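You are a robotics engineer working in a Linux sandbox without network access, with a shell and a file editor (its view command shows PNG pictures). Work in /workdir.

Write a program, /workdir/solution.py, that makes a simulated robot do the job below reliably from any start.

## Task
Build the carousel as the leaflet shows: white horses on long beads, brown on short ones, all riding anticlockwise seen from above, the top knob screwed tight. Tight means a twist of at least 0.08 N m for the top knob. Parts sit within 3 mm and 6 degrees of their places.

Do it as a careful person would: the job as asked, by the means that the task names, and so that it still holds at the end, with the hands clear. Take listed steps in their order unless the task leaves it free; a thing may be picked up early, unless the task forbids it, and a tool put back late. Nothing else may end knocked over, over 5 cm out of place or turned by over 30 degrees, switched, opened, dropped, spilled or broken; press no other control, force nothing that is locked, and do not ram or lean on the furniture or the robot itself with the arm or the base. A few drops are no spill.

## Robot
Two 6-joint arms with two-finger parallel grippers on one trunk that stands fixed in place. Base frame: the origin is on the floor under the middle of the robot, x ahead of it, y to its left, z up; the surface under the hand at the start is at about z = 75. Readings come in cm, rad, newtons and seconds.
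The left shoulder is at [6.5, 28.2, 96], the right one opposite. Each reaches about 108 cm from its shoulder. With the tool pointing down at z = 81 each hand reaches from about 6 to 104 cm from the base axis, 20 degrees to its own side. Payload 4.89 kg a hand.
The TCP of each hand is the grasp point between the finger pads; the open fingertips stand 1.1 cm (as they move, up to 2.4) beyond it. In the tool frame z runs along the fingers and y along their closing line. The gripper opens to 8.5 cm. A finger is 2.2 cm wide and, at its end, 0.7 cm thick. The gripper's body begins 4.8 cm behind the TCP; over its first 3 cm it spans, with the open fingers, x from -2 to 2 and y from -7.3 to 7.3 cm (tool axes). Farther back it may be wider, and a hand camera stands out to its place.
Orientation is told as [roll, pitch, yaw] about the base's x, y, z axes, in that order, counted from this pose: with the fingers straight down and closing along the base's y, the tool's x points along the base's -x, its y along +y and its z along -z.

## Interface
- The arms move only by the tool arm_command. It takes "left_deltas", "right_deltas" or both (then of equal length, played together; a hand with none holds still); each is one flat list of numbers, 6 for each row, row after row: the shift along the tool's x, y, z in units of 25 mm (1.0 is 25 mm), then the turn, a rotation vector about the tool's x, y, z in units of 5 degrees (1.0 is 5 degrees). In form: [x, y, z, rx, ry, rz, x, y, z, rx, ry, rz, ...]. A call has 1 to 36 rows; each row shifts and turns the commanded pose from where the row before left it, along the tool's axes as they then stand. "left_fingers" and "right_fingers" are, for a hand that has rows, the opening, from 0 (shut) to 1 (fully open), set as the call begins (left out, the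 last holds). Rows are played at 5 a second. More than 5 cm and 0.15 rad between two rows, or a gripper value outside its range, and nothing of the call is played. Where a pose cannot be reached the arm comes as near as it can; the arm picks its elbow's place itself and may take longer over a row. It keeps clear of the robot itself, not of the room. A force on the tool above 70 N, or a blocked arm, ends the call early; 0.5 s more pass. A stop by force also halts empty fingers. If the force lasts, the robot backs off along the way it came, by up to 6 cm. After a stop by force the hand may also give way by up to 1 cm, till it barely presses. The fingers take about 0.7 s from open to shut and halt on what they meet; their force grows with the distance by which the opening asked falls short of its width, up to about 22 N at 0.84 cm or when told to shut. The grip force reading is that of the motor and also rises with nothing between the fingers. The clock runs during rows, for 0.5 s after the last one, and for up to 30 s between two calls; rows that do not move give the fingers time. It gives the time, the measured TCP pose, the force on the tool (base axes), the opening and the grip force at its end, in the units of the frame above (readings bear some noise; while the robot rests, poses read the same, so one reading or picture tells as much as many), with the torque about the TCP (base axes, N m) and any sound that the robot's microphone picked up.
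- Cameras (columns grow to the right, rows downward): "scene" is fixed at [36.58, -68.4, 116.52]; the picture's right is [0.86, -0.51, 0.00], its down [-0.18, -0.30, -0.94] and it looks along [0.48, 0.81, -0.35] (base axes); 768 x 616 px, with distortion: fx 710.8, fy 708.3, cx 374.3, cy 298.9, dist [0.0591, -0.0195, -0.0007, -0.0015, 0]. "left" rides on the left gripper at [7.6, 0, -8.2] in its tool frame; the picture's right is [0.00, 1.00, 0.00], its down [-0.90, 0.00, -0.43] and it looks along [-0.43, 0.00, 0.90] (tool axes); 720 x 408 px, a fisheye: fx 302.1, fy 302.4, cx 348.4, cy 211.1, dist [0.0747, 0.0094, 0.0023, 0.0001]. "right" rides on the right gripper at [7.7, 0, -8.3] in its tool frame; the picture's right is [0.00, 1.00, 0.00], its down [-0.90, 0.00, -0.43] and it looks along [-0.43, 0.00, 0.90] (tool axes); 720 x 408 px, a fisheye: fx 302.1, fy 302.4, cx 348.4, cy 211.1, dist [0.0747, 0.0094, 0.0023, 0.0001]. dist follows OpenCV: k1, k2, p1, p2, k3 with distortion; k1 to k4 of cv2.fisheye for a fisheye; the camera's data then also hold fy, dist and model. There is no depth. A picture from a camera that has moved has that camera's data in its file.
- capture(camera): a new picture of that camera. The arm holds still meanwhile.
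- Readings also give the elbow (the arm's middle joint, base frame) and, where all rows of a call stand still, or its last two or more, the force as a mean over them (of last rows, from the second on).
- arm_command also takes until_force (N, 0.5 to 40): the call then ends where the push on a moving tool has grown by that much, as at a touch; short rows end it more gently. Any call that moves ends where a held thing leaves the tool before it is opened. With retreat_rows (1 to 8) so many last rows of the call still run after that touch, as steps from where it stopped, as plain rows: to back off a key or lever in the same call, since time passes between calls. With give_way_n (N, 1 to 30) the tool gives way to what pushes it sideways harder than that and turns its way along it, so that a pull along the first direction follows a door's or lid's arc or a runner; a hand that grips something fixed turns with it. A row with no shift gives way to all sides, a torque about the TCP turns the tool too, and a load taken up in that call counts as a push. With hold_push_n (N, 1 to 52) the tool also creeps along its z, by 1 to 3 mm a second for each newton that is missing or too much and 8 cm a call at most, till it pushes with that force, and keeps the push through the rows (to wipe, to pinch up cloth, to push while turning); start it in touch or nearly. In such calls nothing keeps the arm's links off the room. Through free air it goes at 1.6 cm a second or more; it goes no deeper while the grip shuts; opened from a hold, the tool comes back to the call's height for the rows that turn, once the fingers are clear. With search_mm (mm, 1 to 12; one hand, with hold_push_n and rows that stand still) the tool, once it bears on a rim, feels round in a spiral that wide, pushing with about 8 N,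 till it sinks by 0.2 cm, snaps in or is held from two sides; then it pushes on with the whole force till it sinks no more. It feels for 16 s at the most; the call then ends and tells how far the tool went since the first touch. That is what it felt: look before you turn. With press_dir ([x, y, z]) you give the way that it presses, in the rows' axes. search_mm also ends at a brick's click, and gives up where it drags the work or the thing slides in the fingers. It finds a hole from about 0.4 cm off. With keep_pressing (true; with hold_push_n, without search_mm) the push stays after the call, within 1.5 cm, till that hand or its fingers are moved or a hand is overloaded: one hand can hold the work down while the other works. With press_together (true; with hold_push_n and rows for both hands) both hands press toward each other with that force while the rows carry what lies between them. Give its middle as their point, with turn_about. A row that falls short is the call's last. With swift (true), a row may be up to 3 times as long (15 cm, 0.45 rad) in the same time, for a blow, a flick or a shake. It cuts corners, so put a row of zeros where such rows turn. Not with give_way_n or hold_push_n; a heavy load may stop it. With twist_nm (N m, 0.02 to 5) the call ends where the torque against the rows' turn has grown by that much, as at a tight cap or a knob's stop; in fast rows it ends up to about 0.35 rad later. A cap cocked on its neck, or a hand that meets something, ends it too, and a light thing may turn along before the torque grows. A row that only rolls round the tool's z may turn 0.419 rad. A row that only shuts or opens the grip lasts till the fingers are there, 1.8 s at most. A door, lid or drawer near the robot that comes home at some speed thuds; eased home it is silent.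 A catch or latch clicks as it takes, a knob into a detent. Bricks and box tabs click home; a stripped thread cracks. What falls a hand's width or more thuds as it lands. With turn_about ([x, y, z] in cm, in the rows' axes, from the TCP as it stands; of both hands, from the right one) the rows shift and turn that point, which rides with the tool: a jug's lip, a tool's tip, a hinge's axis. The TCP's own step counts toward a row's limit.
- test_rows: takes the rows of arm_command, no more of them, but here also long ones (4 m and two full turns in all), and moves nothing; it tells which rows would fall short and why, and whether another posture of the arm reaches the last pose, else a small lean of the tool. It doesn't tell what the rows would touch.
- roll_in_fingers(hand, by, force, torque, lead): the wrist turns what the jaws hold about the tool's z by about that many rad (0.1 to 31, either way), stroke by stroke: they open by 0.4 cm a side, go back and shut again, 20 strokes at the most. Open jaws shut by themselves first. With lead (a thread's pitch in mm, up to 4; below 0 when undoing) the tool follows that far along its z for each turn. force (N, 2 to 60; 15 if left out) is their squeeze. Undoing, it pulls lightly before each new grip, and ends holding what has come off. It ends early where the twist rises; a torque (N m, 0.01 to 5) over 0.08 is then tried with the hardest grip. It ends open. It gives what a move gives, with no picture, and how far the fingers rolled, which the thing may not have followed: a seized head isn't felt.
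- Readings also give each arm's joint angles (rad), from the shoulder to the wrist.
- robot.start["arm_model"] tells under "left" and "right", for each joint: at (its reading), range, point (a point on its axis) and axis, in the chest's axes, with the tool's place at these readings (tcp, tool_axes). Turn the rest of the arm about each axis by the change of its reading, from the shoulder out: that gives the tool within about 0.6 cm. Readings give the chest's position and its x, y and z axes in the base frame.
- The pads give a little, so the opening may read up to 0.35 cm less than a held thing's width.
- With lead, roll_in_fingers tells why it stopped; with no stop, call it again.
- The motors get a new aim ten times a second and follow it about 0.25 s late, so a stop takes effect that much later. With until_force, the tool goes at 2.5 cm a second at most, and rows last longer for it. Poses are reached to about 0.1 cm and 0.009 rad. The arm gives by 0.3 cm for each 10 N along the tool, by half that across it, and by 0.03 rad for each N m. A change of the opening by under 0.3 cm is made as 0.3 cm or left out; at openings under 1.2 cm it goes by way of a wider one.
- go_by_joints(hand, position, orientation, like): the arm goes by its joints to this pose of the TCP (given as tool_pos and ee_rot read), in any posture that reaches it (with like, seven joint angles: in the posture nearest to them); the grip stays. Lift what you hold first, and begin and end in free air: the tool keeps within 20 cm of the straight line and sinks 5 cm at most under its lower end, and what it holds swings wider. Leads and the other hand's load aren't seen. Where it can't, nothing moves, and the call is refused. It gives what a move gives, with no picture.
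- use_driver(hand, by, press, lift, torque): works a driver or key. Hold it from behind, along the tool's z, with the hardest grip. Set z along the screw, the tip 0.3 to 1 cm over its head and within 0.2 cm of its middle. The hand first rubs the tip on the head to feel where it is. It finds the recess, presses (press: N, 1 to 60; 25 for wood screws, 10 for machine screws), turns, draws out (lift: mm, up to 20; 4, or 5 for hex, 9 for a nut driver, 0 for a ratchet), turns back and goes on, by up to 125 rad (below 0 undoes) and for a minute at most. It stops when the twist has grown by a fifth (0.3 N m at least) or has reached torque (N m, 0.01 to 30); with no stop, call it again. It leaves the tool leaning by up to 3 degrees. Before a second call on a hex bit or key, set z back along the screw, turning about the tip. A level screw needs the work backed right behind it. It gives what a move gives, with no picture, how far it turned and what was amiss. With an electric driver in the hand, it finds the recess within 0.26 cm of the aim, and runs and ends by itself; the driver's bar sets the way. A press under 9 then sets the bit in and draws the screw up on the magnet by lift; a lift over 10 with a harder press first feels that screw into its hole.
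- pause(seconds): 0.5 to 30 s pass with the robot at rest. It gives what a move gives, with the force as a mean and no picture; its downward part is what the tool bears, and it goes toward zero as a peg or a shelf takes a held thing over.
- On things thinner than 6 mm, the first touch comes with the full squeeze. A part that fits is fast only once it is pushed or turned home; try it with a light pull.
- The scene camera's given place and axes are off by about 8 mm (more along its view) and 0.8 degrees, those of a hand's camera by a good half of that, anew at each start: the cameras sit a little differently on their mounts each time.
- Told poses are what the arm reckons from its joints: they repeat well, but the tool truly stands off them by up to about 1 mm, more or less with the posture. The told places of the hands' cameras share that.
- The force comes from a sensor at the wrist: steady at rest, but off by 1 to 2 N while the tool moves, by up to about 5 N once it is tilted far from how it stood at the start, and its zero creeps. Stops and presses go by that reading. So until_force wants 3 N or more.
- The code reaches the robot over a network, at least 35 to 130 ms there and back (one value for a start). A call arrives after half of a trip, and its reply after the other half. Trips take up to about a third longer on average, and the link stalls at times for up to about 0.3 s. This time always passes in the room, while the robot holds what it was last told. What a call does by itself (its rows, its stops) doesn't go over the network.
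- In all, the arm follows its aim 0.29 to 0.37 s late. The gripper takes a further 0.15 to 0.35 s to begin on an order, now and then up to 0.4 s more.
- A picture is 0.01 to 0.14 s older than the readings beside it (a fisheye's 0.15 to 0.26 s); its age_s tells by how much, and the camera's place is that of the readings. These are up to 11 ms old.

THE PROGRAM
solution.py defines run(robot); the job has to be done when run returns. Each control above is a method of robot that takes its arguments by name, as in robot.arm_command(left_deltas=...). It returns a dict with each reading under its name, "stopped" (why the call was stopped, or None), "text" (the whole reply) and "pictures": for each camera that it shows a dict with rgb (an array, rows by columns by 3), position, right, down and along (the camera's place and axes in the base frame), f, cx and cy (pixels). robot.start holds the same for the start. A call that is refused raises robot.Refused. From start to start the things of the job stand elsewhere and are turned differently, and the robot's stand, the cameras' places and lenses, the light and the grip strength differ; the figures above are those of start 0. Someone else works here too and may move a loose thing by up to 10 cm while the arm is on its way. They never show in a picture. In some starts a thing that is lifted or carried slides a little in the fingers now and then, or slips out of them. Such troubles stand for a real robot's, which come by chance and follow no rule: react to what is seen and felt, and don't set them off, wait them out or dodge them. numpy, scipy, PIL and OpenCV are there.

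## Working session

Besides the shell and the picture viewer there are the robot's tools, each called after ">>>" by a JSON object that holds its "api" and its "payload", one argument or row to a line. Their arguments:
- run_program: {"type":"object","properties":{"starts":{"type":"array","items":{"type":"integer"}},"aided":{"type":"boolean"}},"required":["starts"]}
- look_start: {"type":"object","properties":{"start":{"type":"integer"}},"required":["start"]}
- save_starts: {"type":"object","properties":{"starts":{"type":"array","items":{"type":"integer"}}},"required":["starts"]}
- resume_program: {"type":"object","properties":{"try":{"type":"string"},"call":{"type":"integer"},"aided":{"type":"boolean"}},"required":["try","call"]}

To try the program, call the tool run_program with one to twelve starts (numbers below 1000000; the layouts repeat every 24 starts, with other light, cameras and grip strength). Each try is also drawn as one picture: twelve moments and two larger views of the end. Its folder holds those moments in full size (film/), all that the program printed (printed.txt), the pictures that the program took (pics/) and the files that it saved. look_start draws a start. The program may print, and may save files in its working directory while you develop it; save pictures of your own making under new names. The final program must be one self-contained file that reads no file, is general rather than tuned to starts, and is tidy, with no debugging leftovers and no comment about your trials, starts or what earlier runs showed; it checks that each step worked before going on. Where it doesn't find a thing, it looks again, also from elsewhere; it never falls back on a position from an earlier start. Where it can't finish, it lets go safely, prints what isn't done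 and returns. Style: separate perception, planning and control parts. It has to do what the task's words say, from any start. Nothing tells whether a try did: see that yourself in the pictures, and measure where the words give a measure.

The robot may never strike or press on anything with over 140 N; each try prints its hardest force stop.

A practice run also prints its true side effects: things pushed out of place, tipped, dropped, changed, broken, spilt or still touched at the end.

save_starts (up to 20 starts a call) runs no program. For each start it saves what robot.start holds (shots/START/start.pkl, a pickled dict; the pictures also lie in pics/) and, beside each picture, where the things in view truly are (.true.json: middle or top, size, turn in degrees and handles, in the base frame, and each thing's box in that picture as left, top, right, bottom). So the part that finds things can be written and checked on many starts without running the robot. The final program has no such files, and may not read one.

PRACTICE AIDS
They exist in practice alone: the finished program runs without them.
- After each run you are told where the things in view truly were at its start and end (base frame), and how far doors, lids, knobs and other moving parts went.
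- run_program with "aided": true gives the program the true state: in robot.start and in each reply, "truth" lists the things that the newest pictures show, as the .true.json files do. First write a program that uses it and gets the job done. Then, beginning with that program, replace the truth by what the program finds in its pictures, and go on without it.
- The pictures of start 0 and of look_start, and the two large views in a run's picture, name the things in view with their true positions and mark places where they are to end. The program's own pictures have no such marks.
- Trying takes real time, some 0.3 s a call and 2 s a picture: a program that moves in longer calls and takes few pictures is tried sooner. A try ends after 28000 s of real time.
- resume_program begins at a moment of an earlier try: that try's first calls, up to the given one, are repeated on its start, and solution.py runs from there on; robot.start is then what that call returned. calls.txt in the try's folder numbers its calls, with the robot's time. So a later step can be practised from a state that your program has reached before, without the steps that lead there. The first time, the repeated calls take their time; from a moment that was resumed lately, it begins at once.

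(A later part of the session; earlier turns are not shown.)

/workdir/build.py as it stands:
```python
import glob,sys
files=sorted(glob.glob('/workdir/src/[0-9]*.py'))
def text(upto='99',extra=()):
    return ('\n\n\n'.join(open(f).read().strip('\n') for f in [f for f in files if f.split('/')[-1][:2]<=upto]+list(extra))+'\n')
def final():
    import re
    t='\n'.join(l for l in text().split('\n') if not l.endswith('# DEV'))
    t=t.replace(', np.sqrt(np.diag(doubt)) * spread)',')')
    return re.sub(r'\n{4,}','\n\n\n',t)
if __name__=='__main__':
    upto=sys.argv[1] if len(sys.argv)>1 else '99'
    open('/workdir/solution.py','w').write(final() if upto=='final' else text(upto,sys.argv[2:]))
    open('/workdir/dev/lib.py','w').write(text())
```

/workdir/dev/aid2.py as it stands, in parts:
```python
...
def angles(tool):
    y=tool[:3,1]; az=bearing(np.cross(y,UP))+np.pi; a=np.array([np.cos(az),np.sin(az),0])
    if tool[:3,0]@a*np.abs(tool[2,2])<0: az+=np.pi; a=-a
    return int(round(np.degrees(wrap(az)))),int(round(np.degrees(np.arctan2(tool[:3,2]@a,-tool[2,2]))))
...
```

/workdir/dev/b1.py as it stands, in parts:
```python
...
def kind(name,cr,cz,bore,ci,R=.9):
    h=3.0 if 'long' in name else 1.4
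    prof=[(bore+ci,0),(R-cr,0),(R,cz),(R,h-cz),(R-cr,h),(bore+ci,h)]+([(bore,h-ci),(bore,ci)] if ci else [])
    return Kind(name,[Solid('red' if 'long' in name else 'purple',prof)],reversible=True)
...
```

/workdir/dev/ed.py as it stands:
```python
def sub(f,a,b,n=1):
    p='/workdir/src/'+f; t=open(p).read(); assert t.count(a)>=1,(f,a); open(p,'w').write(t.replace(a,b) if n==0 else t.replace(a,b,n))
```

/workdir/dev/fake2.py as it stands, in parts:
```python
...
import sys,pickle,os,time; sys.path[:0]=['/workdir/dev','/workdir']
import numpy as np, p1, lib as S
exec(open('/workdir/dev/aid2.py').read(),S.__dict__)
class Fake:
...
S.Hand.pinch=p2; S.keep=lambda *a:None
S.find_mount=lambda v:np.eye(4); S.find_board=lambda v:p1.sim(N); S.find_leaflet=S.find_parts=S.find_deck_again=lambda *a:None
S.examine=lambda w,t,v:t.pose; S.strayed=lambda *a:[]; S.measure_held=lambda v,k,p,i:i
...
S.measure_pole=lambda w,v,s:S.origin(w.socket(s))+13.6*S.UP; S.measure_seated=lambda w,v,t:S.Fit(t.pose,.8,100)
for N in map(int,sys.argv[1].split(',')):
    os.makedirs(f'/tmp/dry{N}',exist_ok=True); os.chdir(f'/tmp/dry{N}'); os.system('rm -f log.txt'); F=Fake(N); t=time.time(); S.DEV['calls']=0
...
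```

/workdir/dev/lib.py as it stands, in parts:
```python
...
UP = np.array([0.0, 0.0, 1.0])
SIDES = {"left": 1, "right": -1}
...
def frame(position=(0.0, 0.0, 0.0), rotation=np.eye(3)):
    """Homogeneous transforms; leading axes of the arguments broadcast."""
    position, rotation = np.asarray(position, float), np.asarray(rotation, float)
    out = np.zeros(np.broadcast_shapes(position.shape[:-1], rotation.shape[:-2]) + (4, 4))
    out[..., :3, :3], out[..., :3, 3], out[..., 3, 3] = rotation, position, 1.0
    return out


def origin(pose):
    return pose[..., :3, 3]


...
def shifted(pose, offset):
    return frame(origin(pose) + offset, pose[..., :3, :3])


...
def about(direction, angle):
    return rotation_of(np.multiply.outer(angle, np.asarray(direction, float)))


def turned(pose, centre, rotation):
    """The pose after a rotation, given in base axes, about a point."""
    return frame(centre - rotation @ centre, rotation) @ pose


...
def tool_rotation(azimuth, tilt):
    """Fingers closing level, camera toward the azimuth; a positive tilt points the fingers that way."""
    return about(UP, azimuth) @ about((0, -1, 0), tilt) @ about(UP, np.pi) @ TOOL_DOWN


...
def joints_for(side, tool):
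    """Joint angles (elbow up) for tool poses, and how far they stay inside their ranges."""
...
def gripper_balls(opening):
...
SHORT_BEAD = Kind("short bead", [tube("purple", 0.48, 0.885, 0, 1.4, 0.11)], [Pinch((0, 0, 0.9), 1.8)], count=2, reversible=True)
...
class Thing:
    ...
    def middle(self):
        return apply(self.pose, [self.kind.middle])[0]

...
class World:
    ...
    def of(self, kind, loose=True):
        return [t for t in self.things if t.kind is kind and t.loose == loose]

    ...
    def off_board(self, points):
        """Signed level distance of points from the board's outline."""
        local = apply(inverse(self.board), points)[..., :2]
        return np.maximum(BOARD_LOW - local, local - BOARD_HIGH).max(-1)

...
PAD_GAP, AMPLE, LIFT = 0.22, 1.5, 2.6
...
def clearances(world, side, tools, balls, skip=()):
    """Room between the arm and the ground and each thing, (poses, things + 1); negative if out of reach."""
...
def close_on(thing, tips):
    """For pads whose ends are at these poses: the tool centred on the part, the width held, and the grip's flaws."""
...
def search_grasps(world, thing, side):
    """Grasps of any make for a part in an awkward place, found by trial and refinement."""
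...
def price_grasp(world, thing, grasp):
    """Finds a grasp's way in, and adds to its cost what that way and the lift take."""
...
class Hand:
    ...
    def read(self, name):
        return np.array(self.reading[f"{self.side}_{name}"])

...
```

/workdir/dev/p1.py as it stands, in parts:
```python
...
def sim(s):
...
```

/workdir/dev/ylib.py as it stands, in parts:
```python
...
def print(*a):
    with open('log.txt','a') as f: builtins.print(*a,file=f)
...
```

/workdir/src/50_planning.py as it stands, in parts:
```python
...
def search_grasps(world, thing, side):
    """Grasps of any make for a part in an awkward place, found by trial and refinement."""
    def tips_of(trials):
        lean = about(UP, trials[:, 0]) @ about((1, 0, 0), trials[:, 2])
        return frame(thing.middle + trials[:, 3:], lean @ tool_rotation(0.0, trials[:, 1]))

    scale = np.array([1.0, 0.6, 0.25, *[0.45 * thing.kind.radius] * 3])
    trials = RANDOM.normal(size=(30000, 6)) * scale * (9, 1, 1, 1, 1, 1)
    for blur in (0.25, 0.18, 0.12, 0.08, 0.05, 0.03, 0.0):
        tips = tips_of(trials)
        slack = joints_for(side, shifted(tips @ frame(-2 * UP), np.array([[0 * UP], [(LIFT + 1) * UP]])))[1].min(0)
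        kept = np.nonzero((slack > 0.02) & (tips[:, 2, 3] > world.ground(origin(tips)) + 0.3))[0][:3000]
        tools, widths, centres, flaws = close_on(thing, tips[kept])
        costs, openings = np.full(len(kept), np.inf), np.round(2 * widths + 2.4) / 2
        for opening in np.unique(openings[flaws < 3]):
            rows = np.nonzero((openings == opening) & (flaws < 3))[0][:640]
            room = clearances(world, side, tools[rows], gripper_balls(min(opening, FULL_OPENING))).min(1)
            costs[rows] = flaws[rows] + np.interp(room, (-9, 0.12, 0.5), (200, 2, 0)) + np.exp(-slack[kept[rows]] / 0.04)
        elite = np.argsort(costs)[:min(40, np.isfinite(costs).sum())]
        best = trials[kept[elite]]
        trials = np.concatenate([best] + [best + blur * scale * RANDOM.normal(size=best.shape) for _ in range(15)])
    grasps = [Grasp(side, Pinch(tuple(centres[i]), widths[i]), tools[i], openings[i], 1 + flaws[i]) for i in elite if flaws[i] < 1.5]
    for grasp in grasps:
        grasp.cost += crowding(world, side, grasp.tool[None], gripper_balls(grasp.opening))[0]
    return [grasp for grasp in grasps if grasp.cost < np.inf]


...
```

```bash
cd /workdir/dev; sed -n 110,210p ../src/10_geometry.py; cat > q4.py <<'E'
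import p1,lib
from lib import *
exec(open('/workdir/dev/aid2.py').read().split('_run=run')[0]); lib.log=lambda *a:None
import time
w=p1.sim(13); b=max(w.of(SHORT_BEAD),key=lambda t:t.middle[0])
for side in SIDES:
  for k in range(3):
    G=search_grasps(w,b,side); print(side,len(G),sorted([(round(g.cost,1),round(price_grasp(w,b,g),1),angles(g.tool),np.round(origin(g.tool)-b.middle,1).tolist()) for g in G])[:3])
E
OMP_NUM_THREADS=1 python q4.py | sed 's/np.float64//g'
```

```text
    q3 = np.arccos(np.clip(bend, -1.0, 1.0))
    q2 = np.arctan2(reach, height) - np.arctan2(FOREARM * np.sin(q3), UPPER_ARM + FOREARM * np.cos(q3))
    q5 = np.pi / 2 + np.arcsin(np.clip((along * outward).sum(-1), -1.0, 1.0))
    unrolled = np.sin(pitch)[..., None] * UP - np.cos(pitch)[..., None] * ahead
    q6 = -sign * np.arctan2((axis(tool, 0) * np.cross(along, unrolled)).sum(-1), (axis(tool, 0) * unrolled).sum(-1))
    joints = np.stack([q1, q2, q3, q2 + q3 - pitch, q5, q6], -1)
    return joints, np.minimum(joints - JOINT_LOW, JOINT_HIGH - joints).min(-1)


def arm_chain(side, joints):
    """Tool poses for joint angles, and the links as (start, end, radius)."""
    q1, q2, q3, q4, q5, q6 = (joints[..., i:i + 1] for i in range(6))
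    ahead, outward = arm_plane(side, q1[..., 0])
    shoulder = SHOULDER * (1, SIDES[side], 1) + 0 * ahead
    elbow = shoulder + UPPER_ARM * (np.sin(q2) * ahead + np.cos(q2) * UP)
    forearm_end = elbow + FOREARM * (np.sin(q2 + q3) * ahead + np.cos(q2 + q3) * UP)
    pitch = q2 + q3 - q4
    link = np.cos(pitch) * ahead - np.sin(pitch) * UP
    along = -(np.sin(pitch) * ahead + np.cos(pitch) * UP) * np.sin(q5) - outward * np.cos(q5)
    across = -link * np.cos(q6) + SIDES[side] * np.cross(along, link) * np.sin(q6)
    knee = forearm_end - WRIST_SIDE * outward
    wrist = knee + WRIST_LINK * link
    tool = frame(wrist + TOOL_LENGTH * along, np.stack([across, np.cross(along, across), along], -1))
    links = [(elbow - 13.8 * outward, elbow, 5.5), (elbow, forearm_end, 4.0),
             (forearm_end + 2 * outward, knee, 4.0), (knee - link, wrist + link, 4.0)]
    return tool, links


def spin_between(start, goal):
    return rotation_vector(goal[:3, :3] @ start[:3, :3].T)


def between(start, goal, share):
    """The pose, or the poses, a share of the straight way from start to goal."""
    shift, spin = (np.multiply.outer(share, whole) for whole in (origin(goal) - origin(start), spin_between(start, goal)))
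    return frame(origin(start) + shift, rotation_of(spin) @ start[:3, :3])


def straight(start, goal, step=4.0, turn=0.12):
    """Evenly spaced poses on the straight way from start (left out) to goal."""
    needed = max(np.linalg.norm(origin(goal) - origin(start)) / step, np.linalg.norm(spin_between(start, goal)) / turn)
    return between(start, goal, np.linspace(0, 1, 1 + max(1, int(np.ceil(needed))))[1:])


def circling(start, centre, angle, turn=0.06):
    """Poses that carry start round the vertical through centre."""
    count = max(1, int(np.ceil(abs(angle) / turn)))
    return turned(start, centre, about(UP, angle * np.arange(1, count + 1) / count))


def swinging(side, start, goal, step=4.0, turn=0.135):
    """Poses from start (left out) to goal with all joints moving evenly."""
    first, last = joints_for(side, start)[0], joints_for(side, goal)[0]
    fine = arm_chain(side, np.linspace(first, last, 41))[0]
    shifts = np.linalg.norm(np.diff(origin(fine), axis=0), axis=1)
    spins = np.linalg.norm(rotation_vector((inverse(fine[:-1]) @ fine[1:])[:, :3, :3]), axis=1)
    count = max(1, int(np.ceil(40 * max(shifts.max() / step, spins.max() / turn))))
    return arm_chain(side, np.linspace(first, last, count + 1)[1:])[0]


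def fingertip(opening):
    """How far the fingertips stand beyond the TCP."""
    return np.sqrt(5.71 ** 2 - (opening / 2 - 0.49) ** 2) - 3.2


def balls_along(start, end, radius, margin, half_width=0.0):
    """Balls (x, y, z, radius + margin) that fill a bar of the tool, which may be wide along x."""
    start, end = np.array(start, float), np.array(end, float)
    line = np.linspace(start, end, 2 + int(np.linalg.norm(end - start) / (0.45 + 0.6 * radius)))
    spread = max(0.0, half_width - radius)
    across = np.linspace(-spread, spread, 1 + int(np.ceil(2 * spread / (0.5 + 0.6 * radius))))
    return [(x + dx, y, z, radius + margin) for x, y, z in line for dx in across]


@functools.lru_cache(maxsize=64)
def gripper_balls(opening):
    half, tip = opening / 2, fingertip(opening)
    pin = (0, np.interp(opening, (2, 5), (5.9, 6.3)), np.interp(opening, (2, 5, 8.5), (-6.4, -7.2, -8.4)))
    finger = [(x, half + y, tip, 0.1) for x in (-PAD_HALF, PAD_HALF) for y in (0, 0.7)]
    finger += balls_along((0, half + 0.35, tip - 0.35), (0, half + 0.35, tip - 3.4), 0.35, 0.1, PAD_HALF)
    finger += balls_along((0, half + 0.7, tip - 1.2), (0, half + 0.7, tip - 3.6), 0.6, 0.15)
    finger += balls_along((0, half + 0.9, tip - 4.45), (0, half + 2.3, tip - 4.45), 0.75, 0.2, 1.35)
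    finger += balls_along((0, 1.27, -7.7), (0, half + 0.8, tip - 4.6), 0.6, 0.2, 1.95)
    finger += balls_along((0, half + 2.5, tip - 4.8), pin, 0.7, 0.25, 1.5)
    finger += balls_along(pin, (0, 3.5, -9.5), 1.3, 0.3)
    body = balls_along((0, -1.6, -5.6), (0, 1.6, -5.6), 0.8, 0.2, 1.6)
    body += balls_along((0, -2.4, -8.2), (0, 2.4, -8.2), 2.0, 0.3)
    body += balls_along((0, 0, -11.5), (0, 0, -24), 3.95, 0.4)
    body += balls_along((-4.3, 0, -9.3), (-4.3, 0, -10.8), 2.0, 0.3)
    body += balls_along((3.7, 0, -12), (7, 0, -10.5), 0.7, 0.2)
    body += balls_along((8.1, -0.7, -9.7), (8.1, 0.7, -9.7), 1.5, 0.3)
    body += [(x, y, z, 0.35) for x, z in ((8.8, -8.15), (6.2, -9.2), (7.6, -11.3), (9.9, -10.2)) for y in (-1.4, 0, 1.4)]
    finger = np.array(finger)
    return np.vstack([finger, finger * (1, -1, 1, 1), body])
left 0 []
left 0 []
left 0 []
right 0 []
right 0 []
right 0 []
```

```bash
cd /workdir/dev; cat > q5.py <<'E'
import p1,lib
from lib import *
exec(open('/workdir/dev/aid2.py').read().split('_run=run')[0]); lib.log=lambda *a:None
w=p1.sim(13); b=max(w.of(SHORT_BEAD),key=lambda t:t.middle[0]); print(w.off_board(b.middle[None]))
for side in SIDES:
 for az,tilt in [(180,-15),(180,-22),(180,-30),(180,-38),(0,15),(0,22),(0,30),(0,38),(0,45),(160,-30),(-160,-30),(20,30),(-20,30),(-40,30),(40,30)]:
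  d=np.array([(dx,0,dz) for dx in np.arange(-.6,1.6,.1) for dz in np.arange(-.6,1.2,.1)])
  tips=frame(b.middle+d,tool_rotation(np.radians(az),np.radians(tilt)))
  tools,widths,c,flaws=close_on(b,tips)
  slack=joints_for(side, shifted(tips @ frame(-2 * UP), np.array([[0 * UP], [(LIFT + 1) * UP]])))[1].min(0)
  R=clearances(w,side,tools,gripper_balls(3.0)); room=R.min(1)
  ok=(room>0.05)
  if ok.any():
    i=np.where(ok,flaws,99).argmin(); print(side,az,tilt,'n ok',(ok&(flaws<1.5)).sum(),'best flaws %.1f room %.2f slack %.2f'%(flaws[i],room[i],slack[i]),d[i].round(1),'w %.1f'%widths[i],([None]+[t.kind.name for t in w.things])[R[i].argmin()])
  else: print(side,az,tilt,'none',slack.max().round(2),room.max().round(2))
E
OMP_NUM_THREADS=1 python q5.py
```

```text
[1.]
left 180 -15 none -0.3 -9.0
left 180 -22 none -0.04 -0.02
left 180 -30 none 0.26 -0.73
left 180 -38 none 0.42 -1.37
left 0 15 none -0.3 -9.0
left 0 22 none -0.04 -0.02
left 0 30 none 0.09 -0.73
left 0 38 none 0.08 -1.37
left 0 45 none 0.07 -2.5
left 160 -30 n ok 0 best flaws 1.8 room 0.08 slack 0.19 [1.1 0.  0.2] w 1.8 None
left -160 -30 none 0.01 -3.08
left 20 30 none 0.01 -3.08
left -20 30 n ok 0 best flaws 1.8 room 0.08 slack 0.02 [1.1 0.  0.2] w 1.8 None
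left -40 30 n ok 0 best flaws 2.6 room 0.11 slack 0.11 [1.2 0.  0.9] w 1.8 None
left 40 30 none -0.3 -9.0
right 180 -15 none -0.3 -9.0
right 180 -22 none -0.3 -9.0
right 180 -30 none -0.3 -9.0
right 180 -38 none -0.3 -9.0
right 0 15 none -0.3 -9.0
right 0 22 none -0.3 -9.0
right 0 30 none -0.3 -9.0
right 0 38 none -0.3 -9.0
right 0 45 none -0.3 -9.0
right 160 -30 none -0.3 -9.0
right -160 -30 none -0.3 -9.0
right 20 30 none -0.3 -9.0
right -20 30 none -0.3 -9.0
right -40 30 none -0.3 -9.0
right 40 30 none -0.3 -9.0
```

```bash
cd /workdir/dev; cat > /tmp/e.py <<'E'
from ed import sub
sub('50_planning.py','for i in elite if flaws[i] < 1.5]','for i in elite if flaws[i] < 2.2]')
E
PYTHONPATH=. python /tmp/e.py; cd ..; python build.py 99 dev/aid2.py; cd dev; sed -i 's/range(3)/range(8)/; s/for side in SIDES/for side in ["left"]/; s/\[:3\])/[:2])/' q4.py;  OMP_NUM_THREADS=1 python q4.py | sed 's/np.float64//g'
```

```text
left 40 [((3.9), (3.9), (171, -31), [-0.3, 0.2, 2.7]), ((3.9), (3.9), (172, -29), [-0.3, 0.2, 2.7])]
left 40 [((3.8), (3.8), (174, -32), [-0.4, 0.1, 2.5]), ((3.9), (3.9), (171, -32), [-0.3, 0.2, 2.7])]
left 40 [((3.8), (3.8), (172, -33), [-0.4, 0.3, 2.7]), ((3.8), (3.8), (173, -33), [-0.4, 0.3, 2.7])]
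left 40 [((4.0), (4.0), (172, -29), [-0.2, 0.2, 2.7]), ((4.0), (4.0), (173, -29), [-0.3, 0.1, 2.6])]
left 40 [((3.9), (3.9), (174, -34), [-0.5, 0.3, 2.7]), ((4.0), (4.0), (176, -32), [-0.4, 0.2, 2.7])]
left 40 [((3.8), (3.8), (172, -34), [-0.4, 0.2, 2.7]), ((3.8), (3.8), (174, -32), [-0.5, 0.2, 2.7])]
left 40 [((3.8), (3.8), (171, -32), [-0.4, 0.2, 2.7]), ((3.9), (3.9), (171, -31), [-0.3, 0.2, 2.8])]
left 40 [((3.8), (3.8), (174, -31), [-0.4, 0.2, 2.7]), ((3.8), (3.8), (176, -33), [-0.5, 0.3, 2.7])]
```

```bash
cd /workdir/dev; python - <<'E'
t=open('fake2.py').read()
t=t.replace("S.find_board=lambda v:p1.sim(N)","S.find_board=lambda v:noisy(p1.sim(N))")
t=t.replace("for N in map(","""SEED=int(os.environ.get('SEED',0))
def noisy(w):
    r=np.random.default_rng(SEED*100+N); S.RANDOM=r
    for t in w.things:
        if SEED and t.loose: t.pose=S.shifted(S.turned(t.pose,t.middle,S.about(S.UP,r.normal()*.03)),r.normal(size=3)*(.08,.08,0))
        if SEED and t.kind is S.LEAFLET: t.pose=S.shifted(t.pose,(r.uniform(-.4,.4),0,0))
    return w
for N in map(""")
t=t.replace("import numpy as np, p1, lib as S","import numpy as np, p1, lib as S\nS.print=lambda *a:None if 'is built' in a[0] else print(*a)")
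open('fake2.py','w').write(t)
E
(SEED=1 OMP_NUM_THREADS=1 python fake2.py 13,2,5,8,11,14,18,20,21,22,7,1,17,19,23,9,10 > /tmp/d1.txt 2>&1 &  SEED=2 OMP_NUM_THREADS=1 python fake2.py 10,9,23,19,17,1,7,22,21,20,18,14,11,8,5,2,13 > /tmp/d2.txt 2>&1; wait); cat /tmp/d1.txt /tmp/d2.txt | cut -c1-160
```

```text
13 clock 1331 calls 705 pics 78 cpu 17 {'FETCH': 19, 'DRAG': 6, 'ASIDE': 3} [] 
2 clock 1307 calls 709 pics 76 cpu 16 {'FETCH': 18, 'DRAG': 7, 'ASIDE': 2} [] 
5 clock 1294 calls 708 pics 76 cpu 14 {'FETCH': 18, 'DRAG': 7, 'ASIDE': 2} [] 
8 clock 1240 calls 682 pics 76 cpu 15 {'FETCH': 18, 'DRAG': 7, 'ASIDE': 2} [] 
11 clock 1272 calls 693 pics 78 cpu 13 {'FETCH': 19, 'DRAG': 6, 'ASIDE': 3} [] 
14 clock 1241 calls 680 pics 75 cpu 12 {'FETCH': 18, 'DRAG': 6, 'ASIDE': 2} [] 
18 clock 1239 calls 698 pics 81 cpu 16 {'FETCH': 20, 'DRAG': 6, 'ASIDE': 4} [] 
20 clock 1299 calls 711 pics 82 cpu 24 {'FETCH': 20, 'DRAG': 7, 'ASIDE': 4} [] 
21 clock 1315 calls 711 pics 76 cpu 18 {'FETCH': 14, 'DRAG': 5, 'ASIDE': 2} [] 
22 clock 1343 calls 729 pics 79 cpu 23 {'FETCH': 19, 'DRAG': 7, 'ASIDE': 3} [] 
7 clock 1272 calls 704 pics 79 cpu 23 {'FETCH': 19, 'DRAG': 7, 'ASIDE': 3} [] 
1 clock 1267 calls 693 pics 76 cpu 19 {'FETCH': 18, 'DRAG': 7, 'ASIDE': 2} [] 
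17 clock 1224 calls 702 pics 81 cpu 18 {'FETCH': 20, 'DRAG': 6, 'ASIDE': 4} [] 
19 clock 1282 calls 703 pics 79 cpu 18 {'FETCH': 19, 'DRAG': 7, 'ASIDE': 3} [] 
23 clock 1351 calls 731 pics 82 cpu 21 {'FETCH': 20, 'DRAG': 7, 'ASIDE': 4} [] 
9 clock 1282 calls 704 pics 79 cpu 18 {'FETCH': 19, 'DRAG': 7, 'ASIDE': 3} [] 
10 clock 1312 calls 710 pics 79 cpu 19 {'FETCH': 19, 'DRAG': 7, 'ASIDE': 3} [] 
10 clock 1248 calls 679 pics 75 cpu 18 {'FETCH': 18, 'DRAG': 6, 'ASIDE': 2} [] 
9 clock 1282 calls 705 pics 79 cpu 16 {'FETCH': 19, 'DRAG': 7, 'ASIDE': 3} [] 
23 clock 1280 calls 721 pics 82 cpu 17 {'FETCH': 20, 'DRAG': 7, 'ASIDE': 4} [] 
19 clock 1283 calls 715 pics 82 cpu 15 {'FETCH': 20, 'DRAG': 7, 'ASIDE': 4} [] 
17 clock 1249 calls 713 pics 82 cpu 15 {'FETCH': 20, 'DRAG': 7, 'ASIDE': 4} [] 
1 clock 1303 calls 700 pics 76 cpu 15 {'FETCH': 18, 'DRAG': 7, 'ASIDE': 2} [] 
7 clock 1296 calls 718 pics 82 cpu 17 {'FETCH': 20, 'DRAG': 7, 'ASIDE': 4} [] 
22 clock 1338 calls 728 pics 79 cpu 24 {'FETCH': 19, 'DRAG': 7, 'ASIDE': 3} [] 
21 clock 1307 calls 711 pics 76 cpu 18 {'FETCH': 27, 'DRAG': 11, 'ASIDE': 3} [] 
20 clock 1287 calls 708 pics 82 cpu 25 {'FETCH': 20, 'DRAG': 7, 'ASIDE': 4} [] 
18 clock 1277 calls 713 pics 82 cpu 18 {'FETCH': 20, 'DRAG': 7, 'ASIDE': 4} [] 
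14 clock 1266 calls 683 pics 75 cpu 15 {'FETCH': 18, 'DRAG': 6, 'ASIDE': 2} [] 
11 clock 1272 calls 693 pics 78 cpu 16 {'FETCH': 19, 'DRAG': 6, 'ASIDE': 3} [] 
8 clock 1236 calls 681 pics 76 cpu 18 {'FETCH': 18, 'DRAG': 7, 'ASIDE': 2} [] 
5 clock 1301 calls 710 pics 76 cpu 18 {'FETCH': 18, 'DRAG': 7, 'ASIDE': 2} [] 
2 clock 1309 calls 711 pics 76 cpu 20 {'FETCH': 18, 'DRAG': 7, 'ASIDE': 2} [] 
13 clock 1281 calls 704 pics 79 cpu 17 {'FETCH': 19, 'DRAG': 7, 'ASIDE': 3} [] 
```

>>> {"api": "run_program", "payload": {
  "starts": [61,62,67,59,50,69,65,71],
  "aided": true
}}

```text
start 61: the program ran to its end; ended at 1550 s after 835 calls; force stops 0; side effects: none; picture: runs/018_start61/film.png
truly, at the start (base frame, cm): carousel deck middle [96.8, 37.6, 77.6], turned 110.0 degrees; centre column middle [74.0, 15.0, 80.1], turned 49.0 degrees; striped canopy middle [91.5, -23.0, 78.1], turned -90.0 degrees; carousel pole middle [79.0, 29.5, 81.2], turned -90.0 degrees; long bead middle [69.2, 14.4, 77.4], turned -38.0 degrees; carousel horse middle [103.3, -5.7, 77.8], turned -49.0 degrees; carousel pole middle [79.0, 24.5, 81.2], turned -90.0 degrees; short bead middle [101.0, 7.8, 75.7], turned -144.0 degrees; carousel horse middle [91.2, -7.6, 78.7], turned 45.0 degrees; carousel pole middle [79.0, 19.5, 81.2], turned -90.0 degrees; long bead middle [69.3, -28.1, 77.4], turned 22.0 degrees; carousel horse middle [70.6, 30.6, 78.7], turned -172.0 degrees; carousel pole middle [79.0, 14.5, 81.2], turned -90.0 degrees; short bead middle [69.7, -1.0, 76.6], turned -42.0 degrees; carousel horse middle [71.4, 5.3, 78.7], turned 132.0 degrees; top knob middle [79.0, -26.5, 77.8], turned -90.0 degrees
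truly, at the end (base frame, cm): carousel deck middle [89.9, 4.5, 79.8], turned -18.0 degrees; centre column middle [89.9, 4.5, 85.7], turned -100.0 degrees; striped canopy middle [89.9, 4.5, 90.9], turned -91.0 degrees; long bead middle [94.5, 6.8, 81.8], turned -2.0 degrees; carousel horse middle [94.4, 6.9, 84.6], turned 119.0 degrees; carousel pole middle [92.3, -0.1, 84.2], turned -131.0 degrees; short bead middle [87.5, 9.1, 81.0], turned -5.0 degrees; carousel horse middle [87.4, 9.0, 83.0], turned -153.0 degrees; carousel pole middle [85.2, 2.1, 84.2], turned 148.0 degrees; long bead middle [85.2, 2.2, 81.8], turned -132.0 degrees; carousel horse middle [85.3, 2.0, 84.6], turned -61.0 degrees; carousel pole middle [87.5, 9.1, 84.2], turned 157.0 degrees; short bead middle [92.2, -0.1, 81.0], turned 117.0 degrees; carousel horse middle [92.3, -0.1, 83.0], turned 30.0 degrees; top knob middle [89.9, 4.6, 95.1], turned -92.0 degrees
The carousel is built and its knob is tight.

start 62: the program ran to its end; ended at 1421 s after 755 calls; force stops 0; side effects: none; picture: runs/018_start62/film.png
truly, at the start (base frame, cm): carousel deck middle [94.3, 33.3, 77.6], turned -64.0 degrees; centre column middle [69.1, 18.2, 80.1], turned 42.0 degrees; striped canopy middle [91.5, -23.0, 78.1], turned -90.0 degrees; carousel pole middle [79.0, 29.5, 81.2], turned -90.0 degrees; long bead middle [101.8, -2.4, 75.8], turned 98.0 degrees; carousel horse middle [77.0, -1.4, 78.7], turned 55.0 degrees; carousel pole middle [79.0, 24.5, 81.2], turned -90.0 degrees; short bead middle [103.3, -10.0, 75.7], turned -22.0 degrees; carousel horse middle [74.7, -11.8, 78.7], turned 30.0 degrees; carousel pole middle [79.0, 19.5, 81.2], turned -90.0 degrees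; long bead middle [69.6, -23.5, 77.4], turned 91.0 degrees; carousel horse middle [69.0, 31.3, 78.7], turned -34.0 degrees; carousel pole middle [79.0, 14.5, 81.2], turned -90.0 degrees; short bead middle [90.8, -6.2, 76.6], turned -172.0 degrees; carousel horse middle [72.8, 4.2, 78.7], turned 168.0 degrees; top knob middle [79.0, -26.5, 77.8], turned -90.0 degrees
truly, at the end (base frame, cm): carousel deck middle [89.9, 4.6, 79.8], turned 109.0 degrees; centre column middle [89.9, 4.6, 85.7], turned 36.0 degrees; striped canopy middle [90.0, 4.6, 90.9], turned -74.0 degrees; carousel pole middle [92.2, 9.3, 84.2], turned 42.0 degrees; long bead middle [92.2, 9.3, 81.8], turned 172.0 degrees; carousel horse middle [87.7, 0.0, 84.6], turned -22.0 degrees; carousel pole middle [94.6, 2.4, 84.2], turned -90.0 degrees; short bead middle [94.5, 2.3, 81.0], turned -177.0 degrees; carousel horse middle [85.3, 6.8, 83.0], turned -116.0 degrees; carousel pole middle [87.6, 0.0, 84.2], turned -174.0 degrees; long bead middle [87.6, -0.1, 81.8], turned -26.0 degrees; carousel horse middle [92.0, 9.3, 84.6], turned 155.0 degrees; carousel pole middle [85.3, 6.9, 84.2], turned 170.0 degrees; short bead middle [85.3, 6.9, 81.0], turned -180.0 degrees; carousel horse middle [94.6, 2.5, 83.0], turned 67.0 degrees; top knob middle [89.9, 4.6, 95.1], turned -75.0 degrees
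The carousel is built and its knob is tight.

start 67: the program ran to its end; ended at 1471 s after 842 calls; force stops 0; side effects: none; picture: runs/018_start67/film.png
truly, at the start (base frame, cm): carousel deck middle [86.5, 22.0, 77.6], turned -90.0 degrees; centre column middle [69.4, 24.2, 80.1], turned -168.0 degrees; striped canopy middle [86.5, -33.0, 78.1], turned -90.0 degrees; carousel pole middle [74.0, 19.5, 81.2], turned -90.0 degrees; long bead middle [78.5, -20.5, 77.4], turned -98.0 degrees; carousel horse middle [67.8, -18.1, 78.7], turned -178.0 degrees; carousel pole middle [74.0, 14.5, 81.2], turned -90.0 degrees; short bead middle [96.4, -17.5, 75.7], turned 99.0 degrees; carousel horse middle [90.0, -19.2, 78.7], turned -90.0 degrees; carousel pole middle [74.0, 9.5, 81.2], turned -90.0 degrees; long bead middle [74.0, -30.5, 77.4], turned -90.0 degrees; carousel horse middle [72.3, -10.6, 78.7], turned 178.0 degrees; carousel pole middle [74.0, 4.5, 81.2], turned -90.0 degrees; short bead middle [64.8, -12.3, 76.6], turned -161.0 degrees; carousel horse middle [95.8, 8.1, 78.2], turned 21.0 degrees; top knob middle [64.4, -27.7, 77.3], turned -160.0 degrees
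truly, at the end (base frame, cm): carousel deck middle [85.0, -5.7, 79.8], turned 78.0 degrees; centre column middle [85.0, -5.6, 85.7], turned 15.0 degrees; striped canopy middle [85.0, -5.6, 90.9], turned -81.0 degrees; carousel pole middle [89.4, -2.9, 84.2], turned -33.0 degrees; long bead middle [80.6, -8.4, 81.8], turned -96.0 degrees; carousel horse middle [80.7, -8.5, 84.6], turned -56.0 degrees; carousel pole middle [80.6, -8.5, 84.2], turned 151.0 degrees; short bead middle [87.8, -10.0, 81.0], turned -87.0 degrees; carousel horse middle [87.8, -10.0, 83.0], turned 33.0 degrees; carousel pole middle [82.2, -1.3, 84.2], turned 160.0 degrees; long bead middle [89.4, -3.0, 81.8], turned -173.0 degrees; carousel horse middle [89.3, -2.8, 84.6], turned 123.0 degrees; carousel pole middle [87.8, -10.1, 84.2], turned -162.0 degrees; short bead middle [82.2, -1.3, 81.0], turned 178.0 degrees; carousel horse middle [82.0, -1.4, 83.0], turned -146.0 degrees; top knob middle [85.0, -5.6, 95.1], turned -141.0 degrees
The carousel is built and its knob is tight.

start 59: the program ran to its end; ended at 1471 s after 804 calls; force stops 0; side effects: none; picture: runs/018_start59/film.png
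truly, at the start (base frame, cm): carousel deck middle [93.6, 24.1, 77.6], turned -78.0 degrees; centre column middle [71.5, 0.4, 80.1], turned 54.0 degrees; striped canopy middle [91.5, -33.0, 78.1], turned -90.0 degrees; carousel pole middle [79.0, 19.5, 81.2], turned -90.0 degrees; long bead middle [90.8, -16.9, 77.4], turned -121.0 degrees; carousel horse middle [75.7, -10.9, 78.7], turned -3.0 degrees; carousel pole middle [79.0, 14.5, 81.2], turned -90.0 degrees; short bead middle [70.5, -14.5, 76.6], turned -28.0 degrees; carousel horse middle [95.6, -21.6, 78.7], turned -156.0 degrees; carousel pole middle [79.0, 9.5, 81.2], turned -90.0 degrees; long bead middle [79.0, -30.5, 77.4], turned -90.0 degrees; carousel horse middle [73.8, 21.5, 78.7], turned 112.0 degrees; carousel pole middle [79.0, 4.5, 81.2], turned -90.0 degrees; short bead middle [83.6, -16.5, 76.6], turned -54.0 degrees; carousel horse middle [100.6, 2.9, 78.2], turned -71.0 degrees; top knob middle [79.0, -36.5, 77.8], turned -90.0 degrees
truly, at the end (base frame, cm): carousel deck middle [89.9, -5.7, 79.8], turned 80.0 degrees; centre column middle [89.9, -5.6, 85.7], turned -119.0 degrees; striped canopy middle [89.9, -5.6, 90.9], turned -79.0 degrees; carousel pole middle [94.1, -2.7, 84.2], turned -34.0 degrees; long bead middle [85.6, -8.6, 81.8], turned -126.0 degrees; carousel horse middle [94.0, -2.6, 84.6], turned 127.0 degrees; carousel pole middle [85.6, -8.6, 84.2], turned 174.0 degrees; short bead middle [86.9, -1.4, 81.0], turned -42.0 degrees; carousel horse middle [86.8, -1.6, 83.0], turned -145.0 degrees; carousel pole middle [86.9, -1.4, 84.2], turned 156.0 degrees; long bead middle [94.1, -2.7, 81.8], turned -171.0 degrees; carousel horse middle [85.7, -8.7, 84.6],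 turned -53.0 degrees; carousel pole middle [92.9, -9.9, 84.2], turned -159.0 degrees; short bead middle [92.9, -10.0, 81.0], turned 125.0 degrees; carousel horse middle [92.9, -9.9, 83.0], turned 36.0 degrees; top knob middle [89.9, -5.6, 95.1], turned -77.0 degrees
The carousel is built and its knob is tight.

start 50: the program ran to its end; ended at 1441 s after 784 calls; force stops 0; side effects: none; picture: runs/018_start50/film.png
truly, at the start (base frame, cm): carousel deck middle [91.5, 28.4, 77.6], turned -139.0 degrees; centre column middle [74.9, 12.4, 80.1], turned 174.0 degrees; striped canopy middle [91.5, -28.0, 78.1], turned -90.0 degrees; carousel pole middle [79.0, 24.5, 81.2], turned -90.0 degrees; long bead middle [72.4, -11.8, 77.4], turned 89.0 degrees; carousel horse middle [101.3, -12.8, 77.8], turned 78.0 degrees; carousel pole middle [79.0, 19.5, 81.2], turned -90.0 degrees; short bead middle [70.1, -18.1, 76.6], turned 37.0 degrees; carousel horse middle [101.3, 5.8, 77.8], turned -97.0 degrees; carousel pole middle [79.0, 14.5, 81.2], turned -90.0 degrees; long bead middle [79.0, -25.5, 77.4], turned -90.0 degrees; carousel horse middle [69.8, 5.4, 78.7], turned -38.0 degrees; carousel pole middle [79.0, 9.5, 81.2], turned -90.0 degrees; short bead middle [77.3, 0.3, 76.6], turned -102.0 degrees; carousel horse middle [77.4, -8.6, 78.7], turned 46.0 degrees; top knob middle [79.0, -31.5, 77.8], turned -90.0 degrees
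truly, at the end (base frame, cm): carousel deck middle [89.8, -0.5, 79.8], turned 15.0 degrees; centre column middle [89.8, -0.5, 85.7], turned -21.0 degrees; striped canopy middle [89.8, -0.5, 90.9], turned -74.0 degrees; carousel pole middle [92.4, 4.0, 84.2], turned 25.0 degrees; long bead middle [85.3, 2.1, 81.8], turned 71.0 degrees; carousel horse middle [94.2, -3.0, 84.6], turned 60.0 degrees; carousel pole middle [94.2, -3.2, 84.2], turned -98.0 degrees; short bead middle [87.1, -4.9, 81.0], turned 64.0 degrees; carousel horse middle [92.3, 4.0, 83.0], turned 153.0 degrees; carousel pole middle [87.1, -5.0, 84.2], turned 171.0 degrees; long bead middle [94.2, -3.2, 81.8], turned 120.0 degrees; carousel horse middle [85.2, 2.0, 84.6], turned -121.0 degrees; carousel pole middle [85.2, 2.1, 84.2], turned -170.0 degrees; carousel horse middle [87.2, -5.0, 83.0], turned -31.0 degrees; top knob middle [89.8, -0.5, 95.1], turned -74.0 degrees
The carousel is built and its knob is tight.

start 69: the program ran to its end; ended at 1467 s after 784 calls; force stops 0; side effects: none; picture: runs/018_start69/film.png
truly, at the start (base frame, cm): carousel deck middle [96.8, 31.9, 77.6], turned 11.0 degrees; centre column middle [73.2, 19.3, 80.1], turned 41.0 degrees; striped canopy middle [91.5, -28.0, 78.1], turned -90.0 degrees; carousel pole middle [79.0, 24.5, 81.2], turned -90.0 degrees; long bead middle [89.8, 16.6, 77.4], turned 138.0 degrees; carousel horse middle [74.9, -2.2, 78.7], turned -104.0 degrees; carousel pole middle [79.0, 19.5, 81.2], turned -90.0 degrees; short bead middle [84.0, -15.6, 76.6], turned -140.0 degrees; carousel horse middle [103.1, 3.3, 77.8], turned 103.0 degrees; carousel pole middle [79.0, 14.5, 81.2], turned -90.0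 degrees; long bead middle [79.0, -25.5, 77.4], turned -90.0 degrees; carousel horse middle [94.1, -17.9, 78.7], turned -175.0 degrees; carousel pole middle [79.0, 9.5, 81.2], turned -90.0 degrees; short bead middle [103.5, -14.7, 75.7], turned 29.0 degrees; carousel horse middle [71.7, 26.1, 78.7], turned -76.0 degrees; top knob middle [69.9, -24.3, 77.3], turned -168.0 degrees
truly, at the end (base frame, cm): carousel deck middle [90.1, -0.6, 79.8], turned -99.0 degrees; centre column middle [90.1, -0.5, 85.7], turned -124.0 degrees; striped canopy middle [90.1, -0.5, 90.9], turned -84.0 degrees; carousel pole middle [94.3, 2.3, 84.2], turned -18.0 degrees; long bead middle [87.1, 3.7, 81.8], turned 111.0 degrees; carousel horse middle [93.1, -4.7, 84.6], turned 36.0 degrees; carousel pole middle [93.0, -4.8, 84.2], turned -113.0 degrees; short bead middle [85.8, -3.5, 81.0], turned -137.0 degrees; carousel horse middle [94.2, 2.4, 83.0], turned 129.0 degrees; carousel pole middle [85.9, -3.6, 84.2], turned 169.0 degrees; long bead middle [93.1, -4.8, 81.8], turned 89.0 degrees; carousel horse middle [87.1, 3.6, 84.6], turned -145.0 degrees; carousel pole middle [87.2, 3.7, 84.2], turned 161.0 degrees; short bead middle [94.3, 2.4, 81.0], turned -61.0 degrees; carousel horse middle [85.9, -3.6, 83.0], turned -54.0 degrees; top knob middle [90.1, -0.5, 95.1], turned 34.0 degrees
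The carousel is built and its knob is tight.

start 65: the program ran to its end; ended at 1439 s after 784 calls; force stops 0; side effects: none; picture: runs/018_start65/film.png
truly, at the start (base frame, cm): carousel deck middle [89.6, 22.7, 77.6], turned 95.0 degrees; centre column middle [68.8, 19.6, 80.1], turned 171.0 degrees; striped canopy middle [86.5, -33.0, 78.1], turned -90.0 degrees; carousel pole middle [74.0, 19.5, 81.2], turned -90.0 degrees; long bead middle [66.4, 14.0, 77.4], turned -74.0 degrees; carousel horse middle [94.8, -15.6, 78.2], turned 3.0 degrees; carousel pole middle [74.0, 14.5, 81.2], turned -90.0 degrees; short bead middle [94.4, -20.2, 76.6], turned 63.0 degrees; carousel horse middle [73.1, -7.7, 78.7], turned 151.0 degrees; carousel pole middle [74.0, 9.5, 81.2], turned -90.0 degrees; long bead middle [64.9, -34.8, 77.4], turned -171.0 degrees; carousel horse middle [93.7, 9.6, 78.7], turned 145.0 degrees; carousel pole middle [74.0, 4.5, 81.2], turned -90.0 degrees; short bead middle [64.4, -19.9, 76.6], turned 36.0 degrees; carousel horse middle [98.1, -1.3, 77.8], turned -73.0 degrees; top knob middle [74.0, -36.5, 77.8], turned -90.0 degrees
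truly, at the end (base frame, cm): carousel deck middle [85.0, -5.4, 79.8], turned -110.0 degrees; centre column middle [85.0, -5.4, 85.7], turned -8.0 degrees; striped canopy middle [85.0, -5.4, 90.9], turned -95.0 degrees; carousel pole middle [89.7, -3.2, 84.2], turned -41.0 degrees; long bead middle [89.6, -3.3, 81.8], turned -46.0 degrees; carousel horse middle [89.6, -3.2, 84.6], turned 119.0 degrees; carousel pole middle [80.2, -7.6, 84.2], turned 150.0 degrees; short bead middle [87.1, -10.1, 81.0], turned -137.0 degrees; carousel horse middle [82.6, -0.8, 83.0], turned -155.0 degrees; carousel pole middle [82.8, -0.7, 84.2], turned 155.0 degrees; long bead middle [80.2, -7.5, 81.8], turned 31.0 degrees; carousel horse middle [80.3, -7.6, 84.6], turned -64.0 degrees; carousel pole middle [87.1, -10.2, 84.2], turned -164.0 degrees; short bead middle [82.8, -0.7, 81.0], turned -143.0 degrees; carousel horse middle [87.2, -10.1, 83.0], turned 29.0 degrees; top knob middle [85.0, -5.5, 95.1], turned 120.0 degrees
The carousel is built and its knob is tight.

start 71: the program ran to its end; ended at 1430 s after 699 calls; force stops 0; side effects: none; picture: runs/018_start71/film.png
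truly, at the start (base frame, cm): carousel deck middle [86.5, 27.0, 77.6], turned -90.0 degrees; centre column middle [67.9, 24.6, 80.1], turned 148.0 degrees; striped canopy middle [86.5, -28.0, 78.1], turned -90.0 degrees; carousel pole middle [74.0, 24.5, 81.2], turned -90.0 degrees; long bead middle [94.9, -2.1, 77.4], turned -92.0 degrees; carousel horse middle [97.4, -16.1, 77.8], turned 91.0 degrees; carousel pole middle [74.0, 19.5, 81.2], turned -90.0 degrees; short bead middle [66.8, 2.2, 76.6], turned 30.0 degrees; carousel horse middle [90.0, -14.2, 78.7], turned -90.0 degrees; carousel pole middle [74.0, 14.5, 81.2], turned -90.0 degrees; long bead middle [64.9, -20.7, 77.4], turned -56.0 degrees; carousel horse middle [67.4, -6.3, 78.7], turned -165.0 degrees; carousel pole middle [74.0, 9.5, 81.2], turned -90.0 degrees; short bead middle [72.1, 0.6, 76.6], turned 162.0 degrees; carousel horse middle [97.0, 11.5, 77.8], turned 119.0 degrees; top knob middle [64.9, -32.0, 77.3], turned -168.0 degrees
truly, at the end (base frame, cm): carousel deck middle [85.0, -0.5, 79.8], turned 0.0 degrees; centre column middle [85.0, -0.5, 85.7], turned -6.0 degrees; striped canopy middle [86.5, -28.0, 78.1], turned -90.0 degrees; carousel pole middle [81.3, -4.2, 84.2], turned -73.0 degrees; long bead middle [88.6, -4.2, 81.8], turned -135.0 degrees; carousel horse middle [67.1, -13.6, 78.7], turned -12.0 degrees; carousel pole middle [81.3, 3.1, 84.2], turned 77.0 degrees; short bead middle [88.6, 3.2, 81.0], turned -161.0 degrees; carousel horse middle [69.9, -3.4, 76.6], turned -95.0 degrees; carousel pole middle [88.7, 3.1, 84.2], turned 91.0 degrees; long bead middle [81.3, 3.1, 81.8], turned 153.0 degrees; carousel horse middle [81.2, 3.0, 84.6], turned -129.0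 degrees; carousel pole middle [88.6, -4.2, 84.2], turned 81.0 degrees; short bead middle [81.3, -4.2, 81.0], turned -12.0 degrees; carousel horse middle [81.4, -4.3, 83.0], turned -39.0 degrees; top knob middle [64.9, -32.2, 77.3], turned -78.0 degrees
Stopped: a step makes no headway. Not done: the horses, the canopy, the top knob, screwing the knob tight.
```

```bash
cd /workdir; for r in runs/018_*; do echo "== $r $(cat $r/printed.txt | head -3)"; grep "TROUBLE\|STRAIGHTEN\|TWIST\|ASIDE\|Traceback\|RIGHT " $r/log.txt | cut -c1-125 | awk '/^RIGHT/{printf "%s ", "R" $2 substr($0,index($0,"["),12); next} {print}'; echo; python dev/h2.py $r 0 | tail -1; done
```

```text
== runs/018_start50 The carousel is built and its knob is tight.
ASIDE white horse [ 69.92 -26.41  75.9 ] (-152, 41) cost 1.7
ASIDE white horse [ 69.92 -26.41  75.9 ] (-152, 41) cost 1.3
ASIDE white horse [ 69.92 -26.41  75.9 ] (-152, 41) cost 1.3
ASIDE brown horse [69.92 -3.41 75.9 ] (142, -40) cost 1.3
R0[-0.04 -0.11 R1[-0.57  0.28 R1[-0.11 -0.02 R2[-0.02 -0.14 R3[ 0.21 -0.21 R3[-0.04 -0.01    TWIST [0.24 0.18 0.23 0.16 0.2  0.16] [-0.15 -0.14 -0.15 -0.15 -0.15 -0.13] 0.3325

78   18 P-1+0/t0 b H+1  |P+0+1/t0 b H+4  |P+1-0/t0 b H+0  |P-0-1/t0 b H-1   
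== runs/018_start59 The carousel is built and its knob is tight.
ASIDE brown horse [69.97  9.42 75.9 ] (122, -54) cost 2.1
ASIDE white horse [69.97 18.42 75.9 ] (132, 0) cost 0.8
ASIDE brown horse [ 70.97 -18.58  75.9 ] (-107, -14) cost 0.9
R0[0.   0.04 9 R1[-0.03 -0.05 R2[-0.13  0.09 R3[ 0.14 -0.09    TWIST [-0.04 -0.07 -0.01 -0.06  0.01 -0.01] [-0.13 -0.11 -0.12 -0.12 -0.1  -0.11] 0.09749999999999999
   TWIST [ 0.07  0.05  0.03 -0.01 -0.03 -0.07] [-0.12 -0.13 -0.14 -0.15 -0.13 -0.14] 0.115

79   90 P-0-1/t0 b H+2  |P-1+0/t1 b H+0  |P-0+1/t0 b H+2  |P+0-0/t0 b H+1   
== runs/018_start61 The carousel is built and its knob is tight.
ASIDE white horse [71.07 -9.49 75.9 ] (-12, 42) cost 0.8
ASIDE short bead [70.07 22.51 75.9 ] (-171, -30) cost 1.6
TROUBLE Mislaid the deck can't be lined up
ASIDE deck [71.07 40.51 75.9 ] (-137, 50) cost 2.6
ASIDE deck [71.07 40.51 75.9 ] (-137, 50) cost 1.5
ASIDE deck [71.07 40.51 75.9 ] (-137, 50) cost 1.5
ASIDE brown horse [71.07 -7.49 75.9 ] (96, -15) cost 0.9
R0[-0.01 -0.   R1[-0.11 -0.02 R2[-0.14  0.08 R3[-0.61 -0.3  R3[ 0.  -0.1      TWIST [0.37 0.28 0.29 0.25 0.29 0.24] [0.03 0.01 0.02 0.03 0.03 0.02] 0.2441666666666667

98    0 P+0-0/t0 b H+3  |P+0+0/t0 b H+2  |P+0-0/t0 b H+0  |P+0+0/t0 b H+2   
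== runs/018_start62 The carousel is built and its knob is tight.
ASIDE long bead [70.02 -6.51 75.9 ] (42, 45) cost 2.7
ASIDE white horse [72.02 -1.51 75.9 ] (145, 0) cost 0.7
R0[-0.02 -0.03 R1[-0.14  0.36 R1[-0.26 -0.35 R1[-0.01 -0.05 R2[-0.07  0.03 R3[0.47 0.32 9 R3[0.02 0.03 9    TWIST [0.13 0.08 0.22 0.17 0.32 0.28] [0.03 0.01 0.04 0.04 0.03 0.03] 0.2175

78  114 P-0-1/t0 b H+0  |P-0-1/t0 b H+0  |P+1-0/t0 b H+3  |P+1-0/t0 b H+2   
== runs/018_start65 The carousel is built and its knob is tight.
ASIDE white horse [ 64.9  -11.61  75.9 ] (120, -30) cost 1.6
ASIDE brown horse [64.9  -0.61 75.9 ] (138, -38) cost 1.1
ASIDE white horse [64.9   9.39 75.9 ] (12, -38) cost 1.1
ASIDE brown horse [69.9  -7.61 75.9 ] (-132, -15) cost 0.8
R0[-0.06  0.1  R1[-0.5  -0.17 R1[-0.02 -0.08 R2[-0.11  0.11 R3[-0.04  0.01    TWIST [0.17 0.12 0.14 0.11 0.16 0.13] [0.03 0.04 0.03 0.03 0.03 0.04] 0.10166666666666668
   TWIST [0.23 0.1  0.35 0.31 0.09 0.05] [0.03 0.02 0.01 0.01 0.01 0.03] 0.18166666666666664

82  -90 P-0-1/t0 b H+1  |P-0-1/t0 b H+4  |P+0+0/t0 b H+4  |P+0-0/t0 b H+0   
== runs/018_start67 The carousel is built and its knob is tight.
ASIDE short bead [68.06 -2.56 75.9 ] (-168, -30) cost 2.2
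ASIDE white horse [70.06 -8.56 75.9 ] (-132, 0) cost 0.8
ASIDE brown horse [70.06 -8.56 75.9 ] (-132, -1) cost 1.1
ASIDE brown horse [65.06  8.44 75.9 ] (12, 52) cost 1.5
R0[-0.17  0.16 R1[-0.18  0.28 R1[-0.26 -0.34 R1[ 0.03 -0.06 R2[-0.08  0.07 R3[-0.01  0.01    TWIST [0.17 0.09 0.14 0.11 0.11 0.07] [0.02 0.02 0.   0.02 0.04 0.03] 0.08583333333333333
   TWIST [0.26 0.23 0.18 0.15 0.2  0.12] [0.03 0.03 0.03 0.04 0.04 0.04] 0.1275

83   90 P-0-1/t0 b H+0  |P+0-0/t0 b H+1  |P+0-1/t0 b H+1  |P-0-1/t0 b H+0   
== runs/018_start69 The carousel is built and its knob is tight.
ASIDE brown horse [69.99  7.48 75.9 ] (-79, -38) cost 1.3
TROUBLE Trouble a part stands differently than it seemed
ASIDE white horse [ 70.99 -14.52  75.9 ] (-107, -14) cost 1.0
R0[-0.25  0.03 R1[-0.12 -0.22 R2[0.25 0.11 9 R3[-0.11 -0.03 ASIDE knob [ 70.99 -18.52  75.9 ] (-162, -47) cost 1.0
   TWIST [0.09 0.05 0.13 0.1  0.08 0.06] [-0.04 -0.06 -0.06 -0.04 -0.03 -0.04] 0.1375

79  -90 P+0+0/t0 b H+1  |P-0-1/t2 b H+0  |P-1-1/t2 b H+3  |P-0-1/t1 b H-1   
== runs/018_start71 Stopped: a step makes no headway. Not done: the horses, the canopy, the top knob, screwing the knob tight.
ASIDE white horse [ 66.98 -13.53  75.9 ] (123, -37) cost 2.3
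ASIDE long bead [64.98 10.47 75.9 ] (-156, -31) cost 2.3
TROUBLE Mislaid a part is no longer where it was seen
TROUBLE Trouble the part can't be set down as it is held
ASIDE brown horse [66.98  4.47 75.9 ] (-48, 59) cost 1.6
ASIDE brown horse [67.54 -4.91 76.65] (-150, -28) cost 8.6
ASIDE brown horse [67.27 -4.24 76.65] (-164, -1) cost 7.6
ASIDE brown horse [67.36 -4.53 76.65] (-156, -9) cost 8.2
ASIDE brown horse [67.56 -4.94 76.65] (-149, -1) cost 7.9
ASIDE brown horse [67.31 -4.37 76.65] (-165, 1) cost 8.0
ASIDE brown horse [67.46 -4.76 76.65] (-153, -7) cost 7.9
ASIDE brown horse [67.24 -4.1  76.65] (-168, -5) cost 7.7
ASIDE brown horse [67.18 -3.44 76.65] (177, -7) cost 7.7
ASIDE brown horse [67.27 -2.83 76.65] (163, -9) cost 7.7
ASIDE brown horse [67.49 -2.24 76.65] (150, 1) cost 7.9
ASIDE brown horse [67.31 -2.69 76.65] (163, -8) cost 7.7
ASIDE brown horse [67.21 -3.14 76.65] (172, -5) cost 7.7

119    0 P-0-1/t0 b      |P-0-1/t0 b      |P-0+1/t0 b H+6  |P+0+0/t0 b H+6   
```

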